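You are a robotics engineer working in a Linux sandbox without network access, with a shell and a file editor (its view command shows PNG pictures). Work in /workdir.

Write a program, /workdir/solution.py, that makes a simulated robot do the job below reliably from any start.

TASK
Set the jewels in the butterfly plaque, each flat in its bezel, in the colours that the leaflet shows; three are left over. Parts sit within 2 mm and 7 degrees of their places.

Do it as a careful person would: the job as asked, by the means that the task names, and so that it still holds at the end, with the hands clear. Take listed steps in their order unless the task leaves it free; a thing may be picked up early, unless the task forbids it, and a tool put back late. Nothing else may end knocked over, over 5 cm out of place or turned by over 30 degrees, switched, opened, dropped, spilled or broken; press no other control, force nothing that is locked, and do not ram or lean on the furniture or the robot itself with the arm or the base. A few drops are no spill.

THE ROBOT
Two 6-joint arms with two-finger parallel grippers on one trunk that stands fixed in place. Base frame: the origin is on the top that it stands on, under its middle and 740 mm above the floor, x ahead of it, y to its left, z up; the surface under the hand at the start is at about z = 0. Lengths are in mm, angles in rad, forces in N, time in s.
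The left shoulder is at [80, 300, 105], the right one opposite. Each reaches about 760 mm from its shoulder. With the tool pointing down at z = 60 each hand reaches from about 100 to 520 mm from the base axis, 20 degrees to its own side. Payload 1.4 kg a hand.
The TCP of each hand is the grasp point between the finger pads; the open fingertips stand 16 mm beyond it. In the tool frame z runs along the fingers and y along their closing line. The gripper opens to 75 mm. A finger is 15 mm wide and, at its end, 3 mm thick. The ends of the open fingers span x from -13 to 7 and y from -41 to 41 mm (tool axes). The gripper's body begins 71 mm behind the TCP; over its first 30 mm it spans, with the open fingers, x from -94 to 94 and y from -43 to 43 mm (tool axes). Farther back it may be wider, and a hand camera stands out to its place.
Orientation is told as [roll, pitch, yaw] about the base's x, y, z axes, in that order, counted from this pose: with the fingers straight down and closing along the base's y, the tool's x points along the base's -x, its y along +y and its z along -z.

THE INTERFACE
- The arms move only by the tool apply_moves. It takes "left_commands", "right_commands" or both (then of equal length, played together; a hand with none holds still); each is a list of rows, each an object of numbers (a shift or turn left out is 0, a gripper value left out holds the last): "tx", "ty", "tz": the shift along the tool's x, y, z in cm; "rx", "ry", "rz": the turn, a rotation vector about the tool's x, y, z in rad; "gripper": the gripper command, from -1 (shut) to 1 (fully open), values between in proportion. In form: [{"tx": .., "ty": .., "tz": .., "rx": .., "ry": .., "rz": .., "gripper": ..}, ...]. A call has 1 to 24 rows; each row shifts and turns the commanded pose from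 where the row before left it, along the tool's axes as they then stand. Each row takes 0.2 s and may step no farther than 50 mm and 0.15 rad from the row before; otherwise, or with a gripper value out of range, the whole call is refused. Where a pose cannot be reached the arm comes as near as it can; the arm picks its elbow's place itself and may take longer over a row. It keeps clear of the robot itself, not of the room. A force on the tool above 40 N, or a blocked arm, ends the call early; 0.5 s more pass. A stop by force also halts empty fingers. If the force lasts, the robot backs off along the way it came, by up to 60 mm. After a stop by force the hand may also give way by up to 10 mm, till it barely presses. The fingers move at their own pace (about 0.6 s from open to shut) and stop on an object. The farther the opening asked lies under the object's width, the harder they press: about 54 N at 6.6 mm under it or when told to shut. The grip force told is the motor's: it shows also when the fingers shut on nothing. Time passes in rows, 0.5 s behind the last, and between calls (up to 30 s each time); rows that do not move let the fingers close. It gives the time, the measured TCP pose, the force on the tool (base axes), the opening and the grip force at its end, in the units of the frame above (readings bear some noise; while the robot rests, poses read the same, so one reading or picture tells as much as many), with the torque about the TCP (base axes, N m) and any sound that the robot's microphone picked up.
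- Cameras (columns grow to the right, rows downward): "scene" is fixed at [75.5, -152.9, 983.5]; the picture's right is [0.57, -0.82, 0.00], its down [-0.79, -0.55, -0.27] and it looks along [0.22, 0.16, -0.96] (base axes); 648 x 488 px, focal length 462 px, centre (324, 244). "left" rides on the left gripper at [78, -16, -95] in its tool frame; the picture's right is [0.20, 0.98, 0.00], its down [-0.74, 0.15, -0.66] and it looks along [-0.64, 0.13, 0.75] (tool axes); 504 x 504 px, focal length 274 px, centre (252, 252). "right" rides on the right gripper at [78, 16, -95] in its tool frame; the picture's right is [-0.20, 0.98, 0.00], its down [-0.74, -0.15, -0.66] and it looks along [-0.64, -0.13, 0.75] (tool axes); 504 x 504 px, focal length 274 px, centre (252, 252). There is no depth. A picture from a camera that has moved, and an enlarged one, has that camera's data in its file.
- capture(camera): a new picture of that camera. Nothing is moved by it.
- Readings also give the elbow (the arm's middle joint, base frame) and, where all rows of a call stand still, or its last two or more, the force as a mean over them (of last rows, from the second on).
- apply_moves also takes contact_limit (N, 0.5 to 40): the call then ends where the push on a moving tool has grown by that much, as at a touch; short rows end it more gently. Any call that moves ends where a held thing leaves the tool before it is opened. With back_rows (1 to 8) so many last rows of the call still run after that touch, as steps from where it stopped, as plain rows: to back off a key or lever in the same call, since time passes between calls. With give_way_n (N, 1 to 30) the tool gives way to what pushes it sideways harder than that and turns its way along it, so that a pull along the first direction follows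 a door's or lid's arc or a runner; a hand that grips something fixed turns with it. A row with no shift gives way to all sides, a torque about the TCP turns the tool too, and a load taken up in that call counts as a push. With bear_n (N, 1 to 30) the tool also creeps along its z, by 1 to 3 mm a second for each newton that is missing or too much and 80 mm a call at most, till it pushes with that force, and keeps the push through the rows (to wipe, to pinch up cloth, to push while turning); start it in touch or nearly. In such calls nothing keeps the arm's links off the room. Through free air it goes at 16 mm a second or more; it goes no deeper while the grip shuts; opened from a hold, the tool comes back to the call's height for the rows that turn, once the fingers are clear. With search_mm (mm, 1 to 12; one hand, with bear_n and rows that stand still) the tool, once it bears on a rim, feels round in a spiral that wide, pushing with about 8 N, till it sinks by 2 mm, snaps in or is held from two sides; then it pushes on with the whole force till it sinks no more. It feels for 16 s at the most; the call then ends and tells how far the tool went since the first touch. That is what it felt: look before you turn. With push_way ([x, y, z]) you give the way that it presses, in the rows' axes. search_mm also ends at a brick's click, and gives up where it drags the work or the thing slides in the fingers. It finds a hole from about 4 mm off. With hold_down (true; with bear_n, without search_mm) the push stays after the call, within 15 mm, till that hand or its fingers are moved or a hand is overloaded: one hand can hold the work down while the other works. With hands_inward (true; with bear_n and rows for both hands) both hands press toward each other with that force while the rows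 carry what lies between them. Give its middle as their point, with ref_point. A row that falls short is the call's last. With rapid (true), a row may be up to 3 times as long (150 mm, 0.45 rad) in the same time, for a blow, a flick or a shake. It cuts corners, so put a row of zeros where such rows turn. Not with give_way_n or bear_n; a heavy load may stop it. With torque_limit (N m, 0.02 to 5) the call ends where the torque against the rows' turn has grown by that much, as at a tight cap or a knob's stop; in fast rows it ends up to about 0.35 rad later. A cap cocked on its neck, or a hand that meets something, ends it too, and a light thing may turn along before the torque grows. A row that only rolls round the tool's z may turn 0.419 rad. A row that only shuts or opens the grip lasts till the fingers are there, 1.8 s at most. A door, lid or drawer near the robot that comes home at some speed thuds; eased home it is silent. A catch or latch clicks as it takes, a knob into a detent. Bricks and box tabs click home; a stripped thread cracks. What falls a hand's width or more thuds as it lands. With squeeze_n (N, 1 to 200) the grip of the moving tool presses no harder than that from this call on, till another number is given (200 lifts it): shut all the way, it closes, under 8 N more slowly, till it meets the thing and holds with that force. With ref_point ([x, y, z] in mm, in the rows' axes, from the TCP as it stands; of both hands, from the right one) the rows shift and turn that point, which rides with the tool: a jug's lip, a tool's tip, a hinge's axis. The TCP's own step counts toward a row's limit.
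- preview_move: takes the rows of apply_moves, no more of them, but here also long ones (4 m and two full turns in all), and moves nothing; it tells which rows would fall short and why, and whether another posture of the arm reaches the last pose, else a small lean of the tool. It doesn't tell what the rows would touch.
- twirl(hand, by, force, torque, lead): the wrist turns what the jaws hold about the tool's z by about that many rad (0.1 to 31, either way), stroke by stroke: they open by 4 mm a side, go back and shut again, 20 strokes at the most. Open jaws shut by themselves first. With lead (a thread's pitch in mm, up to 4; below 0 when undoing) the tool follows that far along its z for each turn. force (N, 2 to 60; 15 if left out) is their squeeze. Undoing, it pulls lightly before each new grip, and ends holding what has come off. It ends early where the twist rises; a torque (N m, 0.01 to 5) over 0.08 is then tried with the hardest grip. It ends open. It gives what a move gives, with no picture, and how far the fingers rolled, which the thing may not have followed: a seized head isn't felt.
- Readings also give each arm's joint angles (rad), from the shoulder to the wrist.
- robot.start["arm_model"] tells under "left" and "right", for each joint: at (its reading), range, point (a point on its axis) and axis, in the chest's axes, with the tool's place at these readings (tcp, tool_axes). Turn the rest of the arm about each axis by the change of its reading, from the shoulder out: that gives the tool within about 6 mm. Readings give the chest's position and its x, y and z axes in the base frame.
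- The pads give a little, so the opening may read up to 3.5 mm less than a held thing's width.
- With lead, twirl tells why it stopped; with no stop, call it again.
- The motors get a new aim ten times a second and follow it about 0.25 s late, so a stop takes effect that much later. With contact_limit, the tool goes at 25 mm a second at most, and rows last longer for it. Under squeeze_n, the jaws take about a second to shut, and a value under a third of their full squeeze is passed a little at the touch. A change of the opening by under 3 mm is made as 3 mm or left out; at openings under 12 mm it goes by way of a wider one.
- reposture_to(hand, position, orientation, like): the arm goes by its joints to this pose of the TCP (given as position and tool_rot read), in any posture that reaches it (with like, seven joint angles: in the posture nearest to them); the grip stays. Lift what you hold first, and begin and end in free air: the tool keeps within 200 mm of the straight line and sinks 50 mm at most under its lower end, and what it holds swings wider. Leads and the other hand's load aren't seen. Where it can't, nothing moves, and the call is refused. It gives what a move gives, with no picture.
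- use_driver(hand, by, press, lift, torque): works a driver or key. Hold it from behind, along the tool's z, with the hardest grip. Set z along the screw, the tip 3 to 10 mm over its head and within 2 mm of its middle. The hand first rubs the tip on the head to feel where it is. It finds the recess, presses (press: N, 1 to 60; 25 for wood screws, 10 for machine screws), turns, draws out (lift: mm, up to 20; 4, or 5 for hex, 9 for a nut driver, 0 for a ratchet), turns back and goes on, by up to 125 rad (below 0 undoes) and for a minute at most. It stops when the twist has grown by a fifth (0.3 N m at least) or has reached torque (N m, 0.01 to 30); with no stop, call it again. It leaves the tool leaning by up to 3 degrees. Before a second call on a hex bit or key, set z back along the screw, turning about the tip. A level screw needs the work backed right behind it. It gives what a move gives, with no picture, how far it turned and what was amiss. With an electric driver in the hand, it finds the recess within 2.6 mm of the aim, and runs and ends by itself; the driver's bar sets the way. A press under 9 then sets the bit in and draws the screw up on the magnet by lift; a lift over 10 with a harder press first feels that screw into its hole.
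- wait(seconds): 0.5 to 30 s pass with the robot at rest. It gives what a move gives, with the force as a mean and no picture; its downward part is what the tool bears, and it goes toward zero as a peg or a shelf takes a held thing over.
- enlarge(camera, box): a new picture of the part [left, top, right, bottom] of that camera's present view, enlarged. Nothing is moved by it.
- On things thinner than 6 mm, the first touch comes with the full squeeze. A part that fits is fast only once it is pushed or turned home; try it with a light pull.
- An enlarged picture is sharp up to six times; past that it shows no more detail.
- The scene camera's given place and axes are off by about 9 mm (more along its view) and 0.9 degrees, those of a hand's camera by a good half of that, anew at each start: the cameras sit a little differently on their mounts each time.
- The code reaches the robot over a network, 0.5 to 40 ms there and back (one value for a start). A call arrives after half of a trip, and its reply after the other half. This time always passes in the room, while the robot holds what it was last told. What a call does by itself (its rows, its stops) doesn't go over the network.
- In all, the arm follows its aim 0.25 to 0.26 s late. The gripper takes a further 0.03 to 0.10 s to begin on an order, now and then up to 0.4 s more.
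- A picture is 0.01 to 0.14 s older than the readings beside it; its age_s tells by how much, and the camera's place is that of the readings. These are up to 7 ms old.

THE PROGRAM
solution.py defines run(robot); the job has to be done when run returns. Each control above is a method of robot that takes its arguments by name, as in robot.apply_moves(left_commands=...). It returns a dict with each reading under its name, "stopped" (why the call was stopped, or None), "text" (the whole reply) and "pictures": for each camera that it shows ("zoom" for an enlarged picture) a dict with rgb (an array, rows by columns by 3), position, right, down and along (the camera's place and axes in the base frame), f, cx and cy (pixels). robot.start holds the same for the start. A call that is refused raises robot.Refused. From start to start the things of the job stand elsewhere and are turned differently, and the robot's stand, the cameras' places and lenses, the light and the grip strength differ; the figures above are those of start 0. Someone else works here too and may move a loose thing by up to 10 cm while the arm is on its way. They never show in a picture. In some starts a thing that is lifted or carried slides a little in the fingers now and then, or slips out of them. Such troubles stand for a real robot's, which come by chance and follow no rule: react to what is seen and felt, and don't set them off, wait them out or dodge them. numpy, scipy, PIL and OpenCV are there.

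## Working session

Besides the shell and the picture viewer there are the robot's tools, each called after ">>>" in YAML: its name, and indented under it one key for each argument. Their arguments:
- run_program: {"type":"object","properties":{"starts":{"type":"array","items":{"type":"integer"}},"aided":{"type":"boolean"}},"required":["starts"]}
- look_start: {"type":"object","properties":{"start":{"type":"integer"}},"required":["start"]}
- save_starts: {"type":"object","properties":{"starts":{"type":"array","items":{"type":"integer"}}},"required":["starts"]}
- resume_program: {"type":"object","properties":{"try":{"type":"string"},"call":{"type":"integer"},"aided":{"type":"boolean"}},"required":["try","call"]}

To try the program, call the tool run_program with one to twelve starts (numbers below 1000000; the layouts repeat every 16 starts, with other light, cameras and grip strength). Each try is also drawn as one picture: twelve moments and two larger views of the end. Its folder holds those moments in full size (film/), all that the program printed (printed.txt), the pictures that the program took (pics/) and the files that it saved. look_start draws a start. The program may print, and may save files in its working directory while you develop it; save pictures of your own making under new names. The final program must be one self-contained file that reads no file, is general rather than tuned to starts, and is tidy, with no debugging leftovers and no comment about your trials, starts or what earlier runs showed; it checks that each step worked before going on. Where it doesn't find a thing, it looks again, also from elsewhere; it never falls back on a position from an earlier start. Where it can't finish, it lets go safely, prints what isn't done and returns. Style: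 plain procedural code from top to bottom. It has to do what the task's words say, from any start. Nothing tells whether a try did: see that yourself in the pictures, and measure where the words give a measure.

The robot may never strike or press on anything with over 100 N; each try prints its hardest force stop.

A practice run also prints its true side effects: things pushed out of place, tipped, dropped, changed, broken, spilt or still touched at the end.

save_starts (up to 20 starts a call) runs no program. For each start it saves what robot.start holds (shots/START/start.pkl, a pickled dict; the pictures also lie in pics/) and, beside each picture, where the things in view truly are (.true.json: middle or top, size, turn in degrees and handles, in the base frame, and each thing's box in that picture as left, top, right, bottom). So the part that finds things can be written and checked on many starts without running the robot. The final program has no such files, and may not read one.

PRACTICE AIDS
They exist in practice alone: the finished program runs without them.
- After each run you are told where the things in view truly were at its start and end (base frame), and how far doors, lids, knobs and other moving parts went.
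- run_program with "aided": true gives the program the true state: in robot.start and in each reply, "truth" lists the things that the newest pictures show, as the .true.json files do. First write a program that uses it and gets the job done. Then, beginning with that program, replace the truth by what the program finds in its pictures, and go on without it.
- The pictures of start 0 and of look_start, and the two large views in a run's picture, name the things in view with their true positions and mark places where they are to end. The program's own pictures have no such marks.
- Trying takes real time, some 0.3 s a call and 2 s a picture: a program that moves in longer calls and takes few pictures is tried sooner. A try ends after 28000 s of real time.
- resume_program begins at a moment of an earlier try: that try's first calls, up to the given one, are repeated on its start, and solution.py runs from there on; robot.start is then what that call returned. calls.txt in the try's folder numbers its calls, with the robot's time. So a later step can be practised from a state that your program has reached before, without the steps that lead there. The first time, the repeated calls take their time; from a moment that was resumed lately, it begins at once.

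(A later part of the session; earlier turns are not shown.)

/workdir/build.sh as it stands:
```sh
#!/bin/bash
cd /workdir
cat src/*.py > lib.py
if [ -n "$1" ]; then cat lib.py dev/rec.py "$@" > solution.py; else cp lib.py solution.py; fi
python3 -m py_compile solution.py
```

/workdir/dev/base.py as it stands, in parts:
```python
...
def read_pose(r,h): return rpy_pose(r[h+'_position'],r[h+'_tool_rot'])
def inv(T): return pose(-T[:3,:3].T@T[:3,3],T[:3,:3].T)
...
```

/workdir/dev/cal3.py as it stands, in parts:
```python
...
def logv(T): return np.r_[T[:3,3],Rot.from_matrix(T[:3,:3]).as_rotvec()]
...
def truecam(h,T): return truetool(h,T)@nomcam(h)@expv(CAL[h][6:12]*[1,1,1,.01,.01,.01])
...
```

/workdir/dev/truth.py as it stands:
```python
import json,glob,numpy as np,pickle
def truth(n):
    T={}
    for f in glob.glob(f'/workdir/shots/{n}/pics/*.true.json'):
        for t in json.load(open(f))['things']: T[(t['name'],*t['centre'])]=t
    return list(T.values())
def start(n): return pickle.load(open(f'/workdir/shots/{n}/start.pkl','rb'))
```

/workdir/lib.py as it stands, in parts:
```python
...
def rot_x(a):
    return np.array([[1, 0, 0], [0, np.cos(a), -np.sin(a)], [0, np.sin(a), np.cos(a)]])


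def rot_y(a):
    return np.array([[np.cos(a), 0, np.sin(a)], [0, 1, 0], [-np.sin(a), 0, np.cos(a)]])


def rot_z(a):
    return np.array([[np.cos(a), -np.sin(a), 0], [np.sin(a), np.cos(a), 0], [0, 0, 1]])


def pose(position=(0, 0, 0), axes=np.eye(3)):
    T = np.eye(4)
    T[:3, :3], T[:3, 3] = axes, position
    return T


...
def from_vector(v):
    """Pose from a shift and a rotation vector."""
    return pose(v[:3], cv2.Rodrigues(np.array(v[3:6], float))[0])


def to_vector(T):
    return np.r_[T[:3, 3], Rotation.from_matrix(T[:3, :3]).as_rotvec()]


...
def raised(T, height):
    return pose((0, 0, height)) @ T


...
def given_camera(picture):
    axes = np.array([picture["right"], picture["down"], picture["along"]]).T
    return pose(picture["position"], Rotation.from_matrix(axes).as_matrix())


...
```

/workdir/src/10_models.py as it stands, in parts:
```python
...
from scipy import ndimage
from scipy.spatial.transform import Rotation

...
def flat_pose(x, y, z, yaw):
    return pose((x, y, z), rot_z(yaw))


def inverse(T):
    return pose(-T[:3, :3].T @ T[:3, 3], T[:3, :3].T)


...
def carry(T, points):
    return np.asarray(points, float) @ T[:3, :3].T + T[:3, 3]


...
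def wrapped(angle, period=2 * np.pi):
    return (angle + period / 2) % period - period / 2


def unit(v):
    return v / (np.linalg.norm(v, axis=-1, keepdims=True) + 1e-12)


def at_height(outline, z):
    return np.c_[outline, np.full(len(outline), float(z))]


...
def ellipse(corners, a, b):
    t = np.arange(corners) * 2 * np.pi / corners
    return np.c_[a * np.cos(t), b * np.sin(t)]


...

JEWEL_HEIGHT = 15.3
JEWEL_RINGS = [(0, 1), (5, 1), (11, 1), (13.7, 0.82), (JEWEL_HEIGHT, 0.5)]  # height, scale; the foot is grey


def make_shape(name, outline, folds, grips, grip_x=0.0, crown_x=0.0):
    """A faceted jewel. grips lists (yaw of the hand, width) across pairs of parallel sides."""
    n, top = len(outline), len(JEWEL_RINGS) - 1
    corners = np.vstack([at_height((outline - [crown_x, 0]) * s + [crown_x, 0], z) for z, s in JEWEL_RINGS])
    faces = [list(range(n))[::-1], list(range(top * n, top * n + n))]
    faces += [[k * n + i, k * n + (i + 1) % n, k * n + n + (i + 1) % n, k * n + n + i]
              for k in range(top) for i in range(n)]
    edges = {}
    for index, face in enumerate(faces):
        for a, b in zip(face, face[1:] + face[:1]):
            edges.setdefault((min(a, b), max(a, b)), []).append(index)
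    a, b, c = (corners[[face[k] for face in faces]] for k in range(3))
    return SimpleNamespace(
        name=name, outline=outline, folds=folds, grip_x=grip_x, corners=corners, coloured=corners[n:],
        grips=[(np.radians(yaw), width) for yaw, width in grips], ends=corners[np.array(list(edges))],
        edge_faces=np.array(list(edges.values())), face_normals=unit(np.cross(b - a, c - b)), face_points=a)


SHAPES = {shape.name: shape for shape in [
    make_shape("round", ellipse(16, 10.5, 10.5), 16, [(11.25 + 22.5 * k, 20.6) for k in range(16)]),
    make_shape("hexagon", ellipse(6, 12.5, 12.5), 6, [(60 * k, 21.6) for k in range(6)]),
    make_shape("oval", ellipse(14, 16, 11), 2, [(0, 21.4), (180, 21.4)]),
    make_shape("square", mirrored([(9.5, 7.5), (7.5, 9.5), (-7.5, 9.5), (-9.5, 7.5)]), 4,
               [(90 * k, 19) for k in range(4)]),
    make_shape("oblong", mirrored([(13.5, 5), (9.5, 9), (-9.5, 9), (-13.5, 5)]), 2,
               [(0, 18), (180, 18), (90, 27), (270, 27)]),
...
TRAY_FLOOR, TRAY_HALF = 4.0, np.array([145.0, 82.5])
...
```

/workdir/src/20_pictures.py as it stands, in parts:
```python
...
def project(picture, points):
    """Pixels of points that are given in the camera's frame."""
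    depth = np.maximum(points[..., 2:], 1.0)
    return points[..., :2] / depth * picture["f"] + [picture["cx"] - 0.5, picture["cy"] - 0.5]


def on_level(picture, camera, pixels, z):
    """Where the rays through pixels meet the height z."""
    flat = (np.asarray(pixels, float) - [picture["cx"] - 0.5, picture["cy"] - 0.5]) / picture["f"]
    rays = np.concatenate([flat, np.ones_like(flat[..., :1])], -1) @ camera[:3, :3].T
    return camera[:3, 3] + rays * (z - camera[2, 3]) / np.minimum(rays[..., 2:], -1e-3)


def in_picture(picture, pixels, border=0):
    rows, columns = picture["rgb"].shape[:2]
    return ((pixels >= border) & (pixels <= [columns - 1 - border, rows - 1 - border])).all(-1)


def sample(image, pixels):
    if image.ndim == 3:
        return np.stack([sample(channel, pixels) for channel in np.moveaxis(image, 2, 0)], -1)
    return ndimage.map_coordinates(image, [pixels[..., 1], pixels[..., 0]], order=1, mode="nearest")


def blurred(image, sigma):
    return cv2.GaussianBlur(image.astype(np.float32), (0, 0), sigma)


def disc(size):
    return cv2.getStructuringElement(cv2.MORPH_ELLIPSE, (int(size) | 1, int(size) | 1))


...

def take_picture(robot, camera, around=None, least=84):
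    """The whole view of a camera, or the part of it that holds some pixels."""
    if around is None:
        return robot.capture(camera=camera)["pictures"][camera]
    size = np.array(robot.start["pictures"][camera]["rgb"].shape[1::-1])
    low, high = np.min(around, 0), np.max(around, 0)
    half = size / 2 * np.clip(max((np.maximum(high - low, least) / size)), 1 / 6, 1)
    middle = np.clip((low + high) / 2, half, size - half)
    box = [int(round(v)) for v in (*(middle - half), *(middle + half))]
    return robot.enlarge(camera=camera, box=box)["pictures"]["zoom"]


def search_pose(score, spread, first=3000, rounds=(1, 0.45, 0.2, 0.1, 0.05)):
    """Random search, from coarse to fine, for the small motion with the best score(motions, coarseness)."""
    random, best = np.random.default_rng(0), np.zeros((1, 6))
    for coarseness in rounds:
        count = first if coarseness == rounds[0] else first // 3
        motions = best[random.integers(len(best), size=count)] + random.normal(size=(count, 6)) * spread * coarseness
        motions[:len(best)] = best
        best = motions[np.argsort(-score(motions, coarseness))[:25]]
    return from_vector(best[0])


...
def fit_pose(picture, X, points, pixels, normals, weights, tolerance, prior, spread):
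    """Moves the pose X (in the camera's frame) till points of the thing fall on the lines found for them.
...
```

```bash
cd /workdir && python3 - <<'E'
import re
s=open('src/10_models.py').read()
a=s.index('JEWEL_HEIGHT = 15.3');b=s.index('SHAPES = {')
s=s[:a]+'''JEWEL_HEIGHT = 15.3
JEWEL_RINGS = [(5, 1), (11, 1), (13.7, 0.82), (JEWEL_HEIGHT, 0.5)]  # height and scale, above the grey foot


def make_shape(name, outline, folds, grips, grip_x=0.0, crown_x=0.0):
    """The coloured part of a jewel. grips lists (yaw of the hand, width) across pairs of parallel sides."""
    n, top = len(outline), len(JEWEL_RINGS) - 1
    corners = np.vstack([at_height((outline - [crown_x, 0]) * s + [crown_x, 0], z) for z, s in JEWEL_RINGS])
    faces = [list(range(n))[::-1], list(range(top * n, top * n + n))]
    faces += [[k * n + i, k * n + (i + 1) % n, k * n + n + (i + 1) % n, k * n + n + i]
              for k in range(top) for i in range(n)]
    edges = {}
    for index, face in enumerate(faces):
        for a, b in zip(face, face[1:] + face[:1]):
            edges.setdefault((min(a, b), max(a, b)), []).append(index)
    points, ways, beside = [], [], []
    for (a, b), pair in edges.items():
        count = max(1, round(np.linalg.norm(corners[b] - corners[a]) / 2))
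        points += [corners[a] + (corners[b] - corners[a]) * (k + 0.5) / count for k in range(count)]
        ways += [unit(corners[b] - corners[a])] * count
        beside += [pair] * count
    a, b, c = (corners[[face[k] for face in faces]] for k in range(3))
    return SimpleNamespace(
        name=name, outline=outline, corners=corners, folds=folds, grip_x=grip_x,
        grips=[(np.radians(yaw), width) for yaw, width in grips], edge_points=np.array(points), edge_ways=np.array(ways),
        edge_normals=unit(np.cross(b - a, c - b))[np.array(beside)])


'''+s[b:]
s=re.sub(r'HUES = .*\n\n','',s)
s=s.replace('from scipy.spatial.transform import Rotation','from scipy.spatial import ConvexHull\nfrom scipy.spatial.transform import Rotation')
open('src/10_models.py','w').write(s)

s=open('src/20_pictures.py').read()
a=s.index('def take_picture');b=s.index('def search_pose')
s=s[:a]+'''def with_colours(picture, sample_picture):
    """Adds the colours as complex numbers: the angle is the hue, the size the saturation.

    The colour cast is taken from a wide picture of the same camera, most of which is grey."""
    grey = blurred(sample_picture["rgb"], 2).reshape(-1, 3)[::7] + 2
    grey = grey[(grey.max(1) < 240) & (grey.mean(1) > 30)]
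    rgb = blurred(picture["rgb"], 0.8) / np.median(grey / grey.mean(1, keepdims=True), 0)
    return dict(picture, colours=2 * rgb @ np.exp(2j * np.pi / 3 * np.arange(3)) / (rgb.sum(-1) + 15))


def take_picture(robot, camera, around=None, least=84):
    """The whole view of a camera, or the part of it that holds some of its pixels."""
    wide = robot.start["pictures"][camera]
    if around is None:
        return with_colours(robot.capture(camera=camera)["pictures"][camera], wide)
    size = np.array(wide["rgb"].shape[1::-1])
    low, high = np.min(around, 0), np.max(around, 0)
    half = size / 2 * np.clip(max(np.maximum(high - low, least) / size), 1 / 6, 1)
    middle = np.clip((low + high) / 2, half, size - half)
    box = [int(round(v)) for v in (*(middle - half), *(middle + half))]
    return with_colours(robot.enlarge(camera=camera, box=box)["pictures"]["zoom"], wide)


def picture_of(robot, camera, points, least=84):
    """An enlarged picture of points that are given in the camera's frame."""
    return take_picture(robot, camera, project(robot.start["pictures"][camera], points), least)


'''+s[b:]
open('src/20_pictures.py','w').write(s)
E
cat > src/40_jewels.py <<'E'


# ---------------------------------------------------------------- seeing jewels

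def hue_gap(a, b):
    return abs(wrapped(a - b))


def likeness(picture, hue):
    """From 0 to 1: how much each pixel has the colour of a jewel."""
    turned = picture["colours"] * np.exp(-1j * hue)
    return np.clip((turned.real - 1.5 * abs(turned.imag) - 0.08) / 0.17, 0, 1)


def coloured_blobs(picture, least_width, saturation=0.2):
    """Compact patches of one strong colour, each with its hue, middle and convex outline in pixels."""
    colours = picture["colours"]
    mask = (abs(colours) > saturation) & (picture["rgb"].max(-1) > 14)
    for axis in (0, 1):
        mask &= abs(np.angle(colours * np.roll(colours, 1, axis).conj())) < 0.3
    mask = cv2.morphologyEx(mask.astype(np.uint8), cv2.MORPH_OPEN, disc(max(least_width, 3)))
    labels, blobs = ndimage.label(mask)[0], []
    for label, box in enumerate(ndimage.find_objects(labels), 1):
        inside = labels[box] == label
        pixels = (np.argwhere(inside) + [box[0].start, box[1].start])[:, ::-1].astype(np.float32)
        outline = cv2.convexHull(pixels)[:, 0]
        if len(pixels) > 0.6 * cv2.contourArea(outline) > 0:
            blobs.append(SimpleNamespace(hue=np.angle(colours[box][inside].mean()), middle=pixels.mean(0), outline=outline))
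    return blobs


def jewel_spots(picture, camera):
    """Blobs on the table that are about as large as a jewel."""
    middle = on_level(picture, camera, np.array(picture["rgb"].shape[1::-1]) * [0.5, 0.4], TRAY_FLOOR)
    spots = []
    for blob in coloured_blobs(picture, 4.5 * picture["f"] / np.linalg.norm(middle - camera[:3, 3])):
        blob.place = on_level(picture, camera, blob.middle, TRAY_FLOOR + 11)
        area = cv2.contourArea(on_level(picture, camera, blob.outline, TRAY_FLOOR + 11)[:, :2].astype(np.float32))
        if 70 < area < 1800 and 60 < blob.place[0] < 600 and abs(blob.place[1]) < 680:
            spots.append(blob)
    return spots


def match_outline(picture, camera, blob, shapes, floor):
    """The shape and the level pose that explain a blob best, and the misfit in mm."""
    ways = ellipse(32, 1, 1)
    basis = np.c_[ways, np.ones(len(ways))]
    place = on_level(picture, camera, blob.middle, floor + 10)
    scale = picture["f"] / carry(inverse(camera), place)[2]
    matches = []
    for shape in shapes:
        yaws = np.arange(0, 2 * np.pi / shape.folds, 0.06)
        corners = np.array([carry(flat_pose(*place[:2], floor, yaw), shape.corners) for yaw in yaws])
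        gaps = (blob.outline @ ways.T).max(0) - (project(picture, carry(inverse(camera), corners)) @ ways.T).max(1)
        fits = np.linalg.lstsq(basis, gaps.T, rcond=None)[0].T
        misfits = np.hypot((gaps - fits @ basis.T).std(1), 0.3 * (fits[:, 2] + 0.7)) / scale
        k = misfits.argmin()
        x, y, _ = on_level(picture, camera, blob.middle + fits[k, :2], floor + 10)
        matches.append((misfits[k], shape, flat_pose(x, y, floor, yaws[k])))
    return min(matches, key=lambda match: match[0])


def behind_fingers(fingers, points):
    """Which points, given in the camera's frame, are hidden by the fingers."""
    hidden = np.zeros(len(points), bool)
    for part in fingers:
        planes = ConvexHull(part).equations
        slope, room = points @ planes[:, :3].T, 0.5 - planes[:, 3]
        reach = room / np.where(abs(slope) < 1e-9, 1e-9, slope)
        hidden |= np.where(slope < 0, reach, 0).max(1) < np.minimum(np.where(slope >= 0, reach, 1).min(1), 1)
    return hidden


def jewel_edges(picture, shape, X, fingers, outline_only):
    """Points on the visible edges, with their pixels and the outward normals there."""
    facing = (shape.edge_normals * unit(inverse(X)[:3, 3] - shape.edge_points)[:, None]).sum(-1)
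    use = (facing.max(1) > 0) & (facing.min(1) <= 0) if outline_only else (facing.max(1) > 0.12) & (abs(facing).min(1) > 0.08)
    seen = carry(X, shape.edge_points)
    pixels = project(picture, seen)
    use &= in_picture(picture, pixels, 3) & ~behind_fingers(fingers, seen)
    points, pixels = shape.edge_points[use], pixels[use]
    normals = unit(project(picture, carry(X, points + shape.edge_ways[use])) - pixels)[:, ::-1] * [1, -1]
    outward = ((pixels - project(picture, carry(X, [0, 0, 10]))) * normals).sum(1)
    return points, pixels, normals * np.where(outward < 0, -1, 1)[:, None]


def track_jewel(picture, jewel, X, spread, fingers=()):
    """Fits a jewel's outline and then its facets, from the pose X in the camera's frame.

    Returns the pose, the share of the outline that has the jewel's colour, and how well the edges agree."""
    prior, scale = X, picture["f"] / X[2, 3]
    like, rgb = likeness(picture, jewel.hue), blurred(picture["rgb"], 0.8)
    for reach in (6.0, 3.0, 1.5):
        points, pixels, normals = jewel_edges(picture, jewel.shape, X, fingers, True)
        if len(points) < 8:
            return SimpleNamespace(X=X, covered=0.0, score=0.0)
        offsets = np.linspace(-1, 1, 49) * (reach + 1) * scale
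        inside = sample(like, pixels[:, None] + normals[:, None] * offsets[:, None])
        split = np.cumsum(inside - 0.5, 1).argmax(1)
        found = (split > 1) & (split < len(offsets) - 2)
        X = fit_pose(picture, X, points, pixels + normals * offsets[split, None], normals, found * (3 / scale) ** 2,
                     reach * scale / 2, prior, spread)[0]
    for reach in (0.9, 0.6, 0.4, 0.3):
        points, pixels, normals = jewel_edges(picture, jewel.shape, X, fingers, False)
        offsets = np.arange(-reach * scale - 2, reach * scale + 2.01, 0.5)
        profile = sum(sample(rgb, pixels[:, None] + normals[:, None] * offsets[:, None] + k * scale * normals[:, None, ::-1] * [1, -1])
                      for k in (-0.35, 0, 0.35)) / 3
        change = np.linalg.norm(profile[:, 3:] - profile[:, :-3], axis=-1)
        peak = change[:, 1:-1].argmax(1)[:, None]
        before, top, after = (np.take_along_axis(change, peak + k, 1)[:, 0] for k in range(3))
        shift = offsets[peak[:, 0]] + 1.25 + 0.25 * (after - before) / np.maximum(2 * top - before - after, 1e-6)
        strength = np.clip(top / (4 + 0.12 * profile.max(-1).mean(1)) - 0.4, 0, 1) * (top >= np.maximum(before, after))
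        X, errors, _ = fit_pose(picture, X, points, pixels + normals * (shift * (strength > 0))[:, None], normals,
                                strength * (6 / scale) ** 2, max(reach * scale / 2, 0.7), prior, spread)
    score = np.mean(strength * np.exp(-(errors / (0.3 + 0.07 * scale)) ** 2)) if len(points) else 0.0
    _, pixels, normals = jewel_edges(picture, jewel.shape, X, fingers, True)
    covered = np.mean(sample(like, pixels - normals * (1 + 0.6 * scale)) > 0.4) if len(pixels) else 0.0
    return SimpleNamespace(X=X, covered=covered, score=score)


def best_track(picture, jewel, starts, spread, fingers=()):
    """The best fit from several poses, or None if none of them shows the jewel."""
    if jewel.shape.folds > 8:
        starts = [X @ flat_pose(0, 0, 0, k * 2 * np.pi / jewel.shape.folds / 3) for X in starts for k in (0, 1, -1)]
    best = max((track_jewel(picture, jewel, X, spread, fingers) for X in starts), key=lambda fit: fit.score * fit.covered)
    return best if best.covered > 0.6 and best.score > 0.2 else None
E
./build.sh && cat > dev/t2.py <<'E'
import sys;sys.path.insert(0,'/workdir')
from vis import *
exec(open('/workdir/dev/cal3.py').read())
import lib,time
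from types import SimpleNamespace as NS
D=pickle.load(open('runs/005_start3/log.pkl','rb'))
P=[e for e in D['log'] if e['kind']=='pic' and e['tag']!='ctx' and e['tag'][:2]!='b_']
ims=[]
for e in P:
    C=truecam(e['h'],read_pose(e['r'],e['h']));p=lib.with_colours(e['pic'],D['start']['pictures'][e['h']]);t=time.time()
    S=lib.jewel_spots(p,C)
    if not S: print('none');continue
    b=min(S,key=lambda b:np.linalg.norm(b.middle-252));mis,shape,T=lib.match_outline(p,C,b,lib.SHAPES.values(),4)
    j=NS(shape=shape,hue=b.hue);f=lib.track_jewel(p,j,inv(C)@T,np.r_[5,5,3,.04,.04,.1]);f=lib.best_track(p,j,[inv(C)@T],np.r_[5,5,3,.04,.04,.1]) or f
    W=C@f.X
    print(e['tag'],shape.name,round(mis,2),'cov',round(f.covered,2),'score',round(f.score,2),W[:3,3].round(1),np.degrees(logv(W)[3:]).round(1),round(time.time()-t,2))
    im=(255*(p['rgb']/255*1.6).clip(0,1)**0.7).astype(np.uint8).copy();uv=lib.jewel_edges(p,shape,f.X,(),False)[1]
    for u in uv: cv2.circle(im,tuple(np.rint(u).astype(int).tolist()),1,(0,0,0),-1)
    c=np.clip(uv.mean(0).astype(int),150,354);ims.append(im[c[1]-150:c[1]+150,c[0]-150:c[0]+150])
ims=[ims[i] for i in (0,1,4,7,10,13,15,17,20,22)]
cv2.imwrite('tmp/a.png',np.vstack([np.hstack(ims[:5]),np.hstack(ims[5:])])[:,:,::-1])
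E
python3 dev/t2.py
```

```text
round round 0.21 cov 0.95 score 0.53 [322.  267.1   2.3] [ 0.7  0.3 12.7] 0.13
round round 0.09 cov 1.0 score 0.53 [322.6 269.8   3. ] [ 0.5 -0.1 12.9] 0.1
round round 0.15 cov 1.0 score 0.58 [322.2 270.    2.3] [ 0.6  0.2 -9.4] 0.1
oval oval 0.33 cov 0.84 score 0.58 [388.8 267.1   0.6] [  1.2  -1.1 158.9] 0.09
oval oval 0.29 cov 0.8 score 0.57 [388.  267.5   2. ] [  0.7  -0.6 158.8] 0.08
oval oval 0.41 cov 0.81 score 0.57 [387.9 268.7   1.2] [  0.6  -1.2 159.1] 0.07
square square 0.23 cov 0.98 score 0.68 [257.4 337.    2.7] [1.1 0.3 0.6] 0.08
square square 0.12 cov 1.0 score 0.53 [257.6 338.4   3. ] [ 0.5 -0.8 90.2] 0.07
square square 0.14 cov 1.0 score 0.71 [257.5 338.5   2. ] [1.1 0.1 0.6] 0.06
oval oval 0.29 cov 0.92 score 0.54 [191.1 272.    2.6] [  0.1  -1.1 169.2] 0.08
oval oval 0.12 cov 1.0 score 0.58 [193.5 272.9   2.2] [ -0.9  -0.3 169. ] 0.08
oval oval 0.17 cov 1.0 score 0.49 [193.  273.8   2.3] [ -0.7  -0.4 169.4] 0.08
oblong oblong 0.24 cov 0.94 score 0.65 [ 190.  -168.4    3.2] [ -0.1  -0.3 177.3] 0.08
oblong oblong 0.15 cov 1.0 score 0.72 [ 189.1 -168.3    4.4] [  0.1  -0.3 177.5] 0.07
oblong oblong 0.33 cov 1.0 score 0.69 [ 189.9 -169.1    4.2] [-0.4  0.1 -2.7] 0.07
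marquise marquise 0.88 cov 1.0 score 0.52 [ 253.1 -244.2    2.1] [-0.8  0.2  7.9] 0.08
marquise marquise 0.45 cov 0.94 score 0.64 [ 252.2 -242.4    3.1] [-0.1  0.3  8.2] 0.07
marquise marquise 0.3 cov 1.0 score 0.64 [ 252.9 -244.3    3. ] [-0.7  0.4  7.8] 0.06
teardrop teardrop 0.86 cov 1.0 score 0.49 [ 384.1 -184.5    1.1] [-0.8  0.3 18.7] 0.08
teardrop teardrop 0.54 cov 0.95 score 0.64 [ 385.  -183.9    2. ] [ 0.1  0.2 19. ] 0.07
teardrop teardrop 0.32 cov 0.9 score 0.62 [ 386.  -185.5    1.4] [-0.7  0.1 18.4] 0.06
hexagon hexagon 0.32 cov 0.88 score 0.75 [ 256.3 -173.7    2.1] [-0.2 -0.2 16.9] 0.07
hexagon hexagon 0.37 cov 0.98 score 0.81 [ 256.1 -173.     3.3] [ 0.1  0.  16.9] 0.06
hexagon hexagon 0.26 cov 0.93 score 0.77 [ 257.  -174.2    3. ] [-0.4  0.  16.4] 0.06
teardrop teardrop 0.86 cov 1.0 score 0.49 [ 314.9 -249.2    1.4] [-0.6  0.5  2.8] 0.08
teardrop teardrop 0.58 cov 0.74 score 0.6 [ 315.2 -247.7    2.6] [-0.1  0.4  3.4] 0.07
teardrop teardrop 0.4 cov 0.79 score 0.58 [ 315.7 -249.     2.1] [-0.7  0.2  2.7] 0.06
```

View /workdir/tmp/a.png

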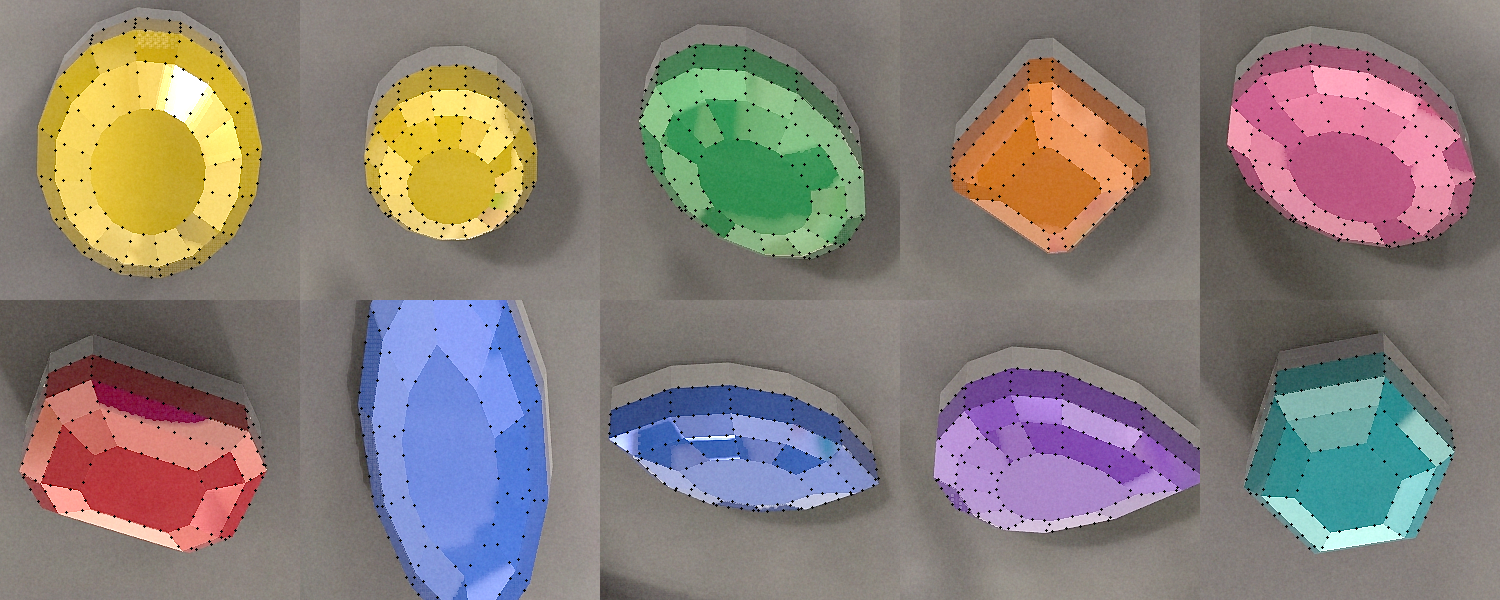

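```bash
cd /workdir && cat > src/50_arms.py <<'E'


# ---------------------------------------------------------------- the arms
# A hand's frame lies between its fingertips, with z up the fingers and y along their closing line.
# The joints are: turn, shoulder, elbow, wrist pitch, wrist roll, hand turn.

SHOULDERS = {"left": np.array([60.0, 300.0, 105.0]), "right": np.array([60.0, -300.0, 105.0])}
UPPER_ARM, FOREARM, WRIST, FINGERTIPS = 264.0, np.array([245.0, 0.0, 60.0]), 74.0, np.array([-41.5, 0.0, -182.3])
JOINT_LOW = np.array([-2.58, -1.536, -1.535, -3.106, -1.536, -2.059])
JOINT_HIGH = np.array([2.58, 2.059, 1.483, -0.035, 1.536, 2.059])
JOINT_FRICTION = np.array([4.5, 11.0, 7.5, 6.5, 8.0, 5.5]) / 1000  # how far a command must lead to move the joint
TCP = pose((-2.5, 0, 16), np.diag([-1.0, 1.0, -1.0]))
FINGER_SECTIONS = [(0, 5, 3), (27, 10.5, 7.5), (65, 20, 30)]  # height, half width, thickness
MAX_OPENING = 75.0

# What the readings don't tell: the pose of the arm's foot, offsets and sag of its joints, the camera's seat.
MODEL_SPREAD = np.r_[[12] * 3, [0.025] * 3, 0.001, 0.015, 0.015, 0.06, 0.05, 0.06, [0.01] * 6, [5] * 3, [0.01] * 3]


class Setback(Exception):
    """A step did not work; the job goes on from a fresh look."""


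def forward(q):
    turn = rot_z(q[0])
    pitch = turn @ rot_y(q[1] + q[2] + q[3])
    wrist = turn @ ([20, 0, 0] + rot_y(q[1])[:, 2] * UPPER_ARM + rot_y(q[1] + q[2]) @ FOREARM) - pitch[:, 2] * WRIST
    axes = pitch @ rot_x(q[4]) @ rot_z(q[5])
    return pose(wrist + axes @ FINGERTIPS, axes)


def backward(T):
    """Joints for a pose of the hand; they are not finite where it lies out of reach."""
    wrist = T[:3, 3] - T[:3, :3] @ FINGERTIPS
    turn = np.arctan2(wrist[1], wrist[0])
    axes = rot_z(-turn) @ T[:3, :3]
    pitch = np.arctan2(axes[0, 2], axes[2, 2])
    out, up = np.hypot(*wrist[:2]) - 20 + WRIST * np.sin(pitch), wrist[2] + WRIST * np.cos(pitch)
    forearm = np.linalg.norm(FOREARM)
    cosine = (out ** 2 + up ** 2 - UPPER_ARM ** 2 - forearm ** 2) / (2 * UPPER_ARM * forearm)
    bend = np.arccos(cosine) if abs(cosine) < 1 else np.nan
    shoulder = np.arctan2(out, up) - np.arctan2(forearm * np.sin(bend), UPPER_ARM + forearm * np.cos(bend))
    elbow = bend - np.arctan2(FOREARM[0], FOREARM[2])
    return np.array([turn, shoulder, elbow, pitch - shoulder - elbow, -np.arcsin(axes[1, 2]), np.arctan2(axes[1, 0], axes[1, 1])])


def joint_margin(q):
    return np.minimum(q - JOINT_LOW, JOINT_HIGH - q).min() if np.isfinite(q).all() else -1.0


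def read_hand(reply, side):
    axes = Rotation.from_euler("xyz", reply[side + "_tool_rot"]).as_matrix() @ TCP[:3, :3]
    return pose(reply[side + "_position"], axes) @ inverse(TCP)


def read_joints(reply, side):
    return backward(pose(-SHOULDERS[side]) @ read_hand(reply, side))


def make_arm(robot, side):
    joints = read_joints(robot.start, side)
    return SimpleNamespace(
        robot=robot, side=side, joints=joints, command=joints, droop=np.zeros(6), opening=robot.start[side + "_width"],
        mount=inverse(read_hand(robot.start, side)) @ given_camera(robot.start["pictures"][side]),
        model=np.zeros(len(MODEL_SPREAD)), doubt=np.diag(MODEL_SPREAD ** 2), held=None, parked=False)


def joint_errors(model, q):
    return model[6:12] + model[12:18] * [q[0], np.sin(q[1]), np.cos(q[1] + q[2]), np.sin(q[1:4].sum()), q[4], q[5]]


def hand_of(arm, model=None):
    model = arm.model if model is None else model
    return pose(SHOULDERS[arm.side]) @ from_vector(model[:6]) @ forward(arm.joints + joint_errors(model, arm.joints))


def mount_of(arm, model=None):
    return arm.mount @ from_vector((arm.model if model is None else model)[18:])


def camera_of(arm):
    return hand_of(arm) @ mount_of(arm)


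def joints_for(arm, hand):
    true = backward(inverse(pose(SHOULDERS[arm.side]) @ from_vector(arm.model[:6])) @ hand)
    return true - joint_errors(arm.model, true - joint_errors(arm.model, true))


def fingers_of(arm):
    """The fingers as convex parts in the camera's frame."""
    sections = [[[(x, side * (arm.opening / 2 + y), height) for x in (-half, half) for y in (0, thickness)]
                 for height, half, thickness in FINGER_SECTIONS] for side in (1, -1)]
    return [carry(inverse(mount_of(arm)), finger[k] + finger[k + 1]) for finger in sections for k in range(len(finger) - 1)]


def learn(arm, misfit, noise):
    """Updates the arm's model by an observation; misfit(model) is zero for the true model but for the noise."""
    model, doubt = arm.model, arm.doubt
    for _ in range(2):
        now = misfit(model)
        slopes = np.array([misfit(model + step) - now for step in np.diag(MODEL_SPREAD * 1e-4)]).T / (MODEL_SPREAD * 1e-4)
        gain = doubt @ slopes.T @ np.linalg.inv(slopes @ doubt @ slopes.T + np.diag(noise ** 2))
        model = arm.model - gain @ (now + slopes @ (arm.model - model))
    arm.model, arm.doubt = model, doubt - gain @ slopes @ doubt
    arm.doubt[:18, :18] += np.diag((0.01 * MODEL_SPREAD[:18]) ** 2)


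def rows_through(commands):
    """Rows that lead the tool through a series of joint commands."""
    tools = [forward(q) @ TCP for q in commands]
    steps = [to_vector(inverse(a) @ b) / [10, 10, 10, 1, 1, 1] for a, b in zip(tools, tools[1:])]
    return [dict(zip(("tx", "ty", "tz", "rx", "ry", "rz"), step.tolist())) for step in steps]


def send(arm, rows, **options):
    """Plays rows and takes the readings. A stop leaves the command where the arm stands."""
    for first in range(0, len(rows), 24):
        reply = arm.robot.apply_moves(**{arm.side + "_commands": rows[first:first + 24]}, **options)
        arm.joints, arm.opening = read_joints(reply, arm.side), reply[arm.side + "_width"]
        if reply["stopped"] or "out of reach" in reply["text"]:
            arm.command = arm.joints
            raise Setback(f"the {arm.side} arm stopped: {reply['stopped'] or 'out of reach'}")


def joint_path(start, goal, step):
    """Joints from start to goal; the height of the hand changes evenly, and it eases in at the end."""
    a, b = forward(start), forward(goal)
    length = max(np.linalg.norm(b[:3, 3] - a[:3, 3]), 200 * abs(goal - start).max(), 250 * abs(goal - start)[[0, 5]].sum())
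    count = int(length / step) + 1
    shares = np.r_[np.arange(1, count) / count, [1 - 0.25 / count] * int(length > 8), 1]
    path = []
    for share in shares:
        q = start + (goal - start) * share
        level = backward(raised(forward(q), a[2, 3] + (b[2, 3] - a[2, 3]) * share - forward(q)[2, 3]))
        path.append(level if joint_margin(level) > 0.03 else q)
    return path


def move(arm, hand, step=30.0):
    """Moves the hand to a pose. Each joint's command leads by what its friction holds it back."""
    start, goal = arm.joints, joints_for(arm, hand)
    if joint_margin(goal) < 0.02:
        raise Setback(f"the {arm.side} arm cannot reach the place")
    commands, before, lead = [arm.command], start, arm.command - start
    for q in joint_path(start, goal, step):
        lead = np.where(abs(q - before) > 0.0004, arm.droop + np.sign(q - before) * JOINT_FRICTION, lead)
        commands.append(np.clip(q + lead, JOINT_LOW + 0.005, JOINT_HIGH - 0.005))
        last_step, before = q - before, q
    arm.command, arm.parked = commands[-1], False
    send(arm, rows_through(commands))
    lead, moved = arm.command - arm.joints, arm.joints - start
    sliding = (abs(moved) > 0.0015) & (moved * last_step > 0)
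    arm.droop = np.where(sliding, lead - np.sign(moved) * JOINT_FRICTION,
                         np.clip(arm.droop, lead - JOINT_FRICTION - 0.002, lead + JOINT_FRICTION + 0.002))


def settle(arm, hand, within=1.5, step=30.0):
    """Moves till the readings show the hand near a pose."""
    for _ in range(4):
        move(arm, hand, step)
        if np.linalg.norm(hand_of(arm)[:3, 3] - hand[:3, 3]) < within:
            break


def set_fingers(arm, opening, **options):
    send(arm, [{"gripper": float(np.clip(2 * opening / MAX_OPENING - 1, -1, 1))}, {}], **options)
E
./build.sh && cat > dev/t3.py <<'E'
import sys;sys.path.insert(0,'/workdir')
from lib import *
from truth import *
np.set_printoptions(suppress=True,linewidth=170,precision=3)
class R: pass
for n in range(16):
    r=R();r.start=start(n)
    for side in('left','right'):
        a=make_arm(r,side);q=np.array(r.start[side+'_joint angles'])[[0,1,3,4,5,6]]-[0,0,np.pi/2,np.pi/2,np.pi/2,0]
        q*=([-1,1,1,1,1,1] if side=='left' else [1,1,1,1,-1,-1])
        print(n,side,((a.joints-q)*1000).round(),a.mount[:3,3].round(1),round(r.start['pictures'][side]['f'],1),end=' | ')
    print()
E
python3 dev/t3.py
```

```text
0 left [-0.  1. -3.  2. -0.  0.] [-79.6 -16.2 111.7] 273.7 | 0 right [-1.  0. -0. -0.  0. -1.] [-80.6  15.8 110.6] 273.7 | 
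1 left [ 1. -1. -0. -2. -0.  0.] [-80.4 -17.4 112.1] 273.7 | 1 right [-1. -1. -1.  1.  0. -0.] [-80.7  16.2 110.7] 273.7 | 
2 left [ 1.  1.  0. -1.  1. -1.] [-80.7 -16.8 111.7] 273.7 | 2 right [-0. -0.  1. -1.  0.  0.] [-80.4  16.5 110.9] 273.7 | 
3 left [ 0.  0. -2.  2. -0.  2.] [-80.5 -14.8 111.7] 273.7 | 3 right [-0.  1. -3.  0.  0.  0.] [-80.3  15.9 110.7] 273.7 | 
4 left [-0.  1. -3.  2. -0.  0.] [-80.3 -16.9 111.6] 273.7 | 4 right [-1.  1. -1.  0.  0. -2.] [-80.7  16.3 110.8] 273.7 | 
5 left [ 0.  1. -1.  0. -0. -0.] [-80.2 -15.5 111.6] 273.7 | 5 right [-1.  0. -0. -0.  0.  1.] [-80.1  16.  110.8] 273.7 | 
6 left [-0. -0.  1. -0.  1.  0.] [-80.1 -15.2 111.9] 273.7 | 6 right [-1.  1. -2.  1. -0.  0.] [-80.   16.1 110.6] 273.7 | 
7 left [ 1.  0.  1.  0. -0. -1.] [-81.1 -16.2 111.7] 273.7 | 7 right [ 1.  0. -0.  0.  0.  1.] [-80.   16.8 110.7] 273.7 | 
8 left [-0.  0. -0.  1. -0.  1.] [-79.9 -17.3 111.6] 273.7 | 8 right [-0. -1.  2. -1. -1.  0.] [-80.9  16.2 110.8] 273.7 | 
9 left [ 0.  0.  0. -1. -0.  2.] [-78.2 -14.6 109.6] 273.7 | 9 right [-0.  0. -1.  1.  0. -1.] [-80.1  15.8 111. ] 273.7 | 
10 left [-1. -0.  1. -0. -0. -0.] [-81.5 -16.2 112. ] 273.7 | 10 right [-0. -0. -0. -0. -2.  0.] [-80.4  16.5 111. ] 273.7 | 
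11 left [ 1. -2.  1. -1. -0.  0.] [-80.8 -16.2 111.9] 273.7 | 11 right [-0. -1. -1. -0.  0.  0.] [-80.4  16.5 110.9] 273.7 | 
12 left [ 1. -1.  2. -1. -1. -1.] [-79.7 -17.  111.6] 273.7 | 12 right [-0.  0. -1. -0.  0.  1.] [-80.6  16.2 110.7] 273.7 | 
13 left [ 1. -1.  0.  0.  0. -1.] [-79.2 -16.3 111.8] 273.7 | 13 right [-1.  0. -1.  1.  0.  1.] [-80.6  15.9 110.9] 273.7 | 
14 left [-1. -2.  0. -1. -0. -0.] [-80.3 -17.  111.6] 273.7 | 14 right [ 0.  0. -1.  0.  0.  1.] [-80.7  16.4 111.1] 273.7 | 
15 left [ 1. -1.  0. -1. -2. -1.] [-80.9 -17.1 111.9] 273.7 | 15 right [ 1. -1.  2. -1.  0. -0.] [-80.4  16.3 111. ] 273.7 | 
```

```bash
cd /workdir && cat > dev/t4.py <<'E'
import sys;sys.path.insert(0,'/workdir')
from lib import *
import pickle
np.set_printoptions(suppress=True,linewidth=170,precision=4)
D=pickle.load(open('runs/004_start3/log.pkl','rb'))
for h in('left','right'):
    E=[e for e in D['log'] if e['kind']=='pic' and e['cam']==h and e['tag']!='fingers']
    M=[inverse(read_hand(e['r'],h))@given_camera(e['pic']) for e in E]
    V=np.array([np.r_[m[:3,3],Rotation.from_matrix(m[:3,:3]).as_euler('xyz')] for m in M]);print(V.mean(0),V.std(0),V[:22].std(0))
print({k:v for k,v in E[0]['pic'].items() if k!='rgb'})
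E
python3 dev/t4.py; head -30 runs/004_start3/calls.txt | cut -c1-200
```

```text
[-80.7238 -15.365  111.8452   2.425   -0.0003   1.7754] [0.3154 0.3815 0.1732 0.0006 0.0006 0.0006] [0.5611 0.5951 0.1578 0.0008 0.0006 0.0006]
[-80.3073  15.9072 110.8724   2.4248  -0.0002   1.3669] [0.3735 0.2012 0.1408 0.0006 0.0009 0.0006] [0.3735 0.2012 0.1408 0.0006 0.0009 0.0006]
{'position': array([ 99.4,  57.1, 159.5]), 'right': array([-0.0794,  0.9943,  0.0711]), 'down': array([ 0.5502, -0.0158,  0.8349]), 'along': array([ 0.8312,  0.1054, -0.5458]), 'f': 273.7, 'cx': 252.0, 'cy': 252.0, 'age_s': 0.045}
1 3.0 s apply_moves
2 5.5 s apply_moves
3 5.5 s capture
4 5.6 s enlarge
5 5.6 s enlarge
6 5.6 s enlarge
7 5.7 s enlarge
8 5.7 s enlarge
9 5.8 s enlarge
10 5.8 s enlarge
11 5.8 s enlarge
12 5.9 s enlarge
13 9.0 s apply_moves
14 10.4 s apply_moves
15 10.4 s enlarge
16 11.9 s apply_moves
17 12.0 s enlarge
18 13.5 s apply_moves
19 13.6 s enlarge
20 15.1 s apply_moves
21 15.1 s enlarge
22 16.9 s apply_moves
23 16.9 s enlarge
24 17.7 s apply_moves
25 19.4 s apply_moves
26 20.3 s apply_moves
27 20.4 s capture
28 21.1 s apply_moves
29 24.1 s apply_moves
30 25.0 s apply_moves
```

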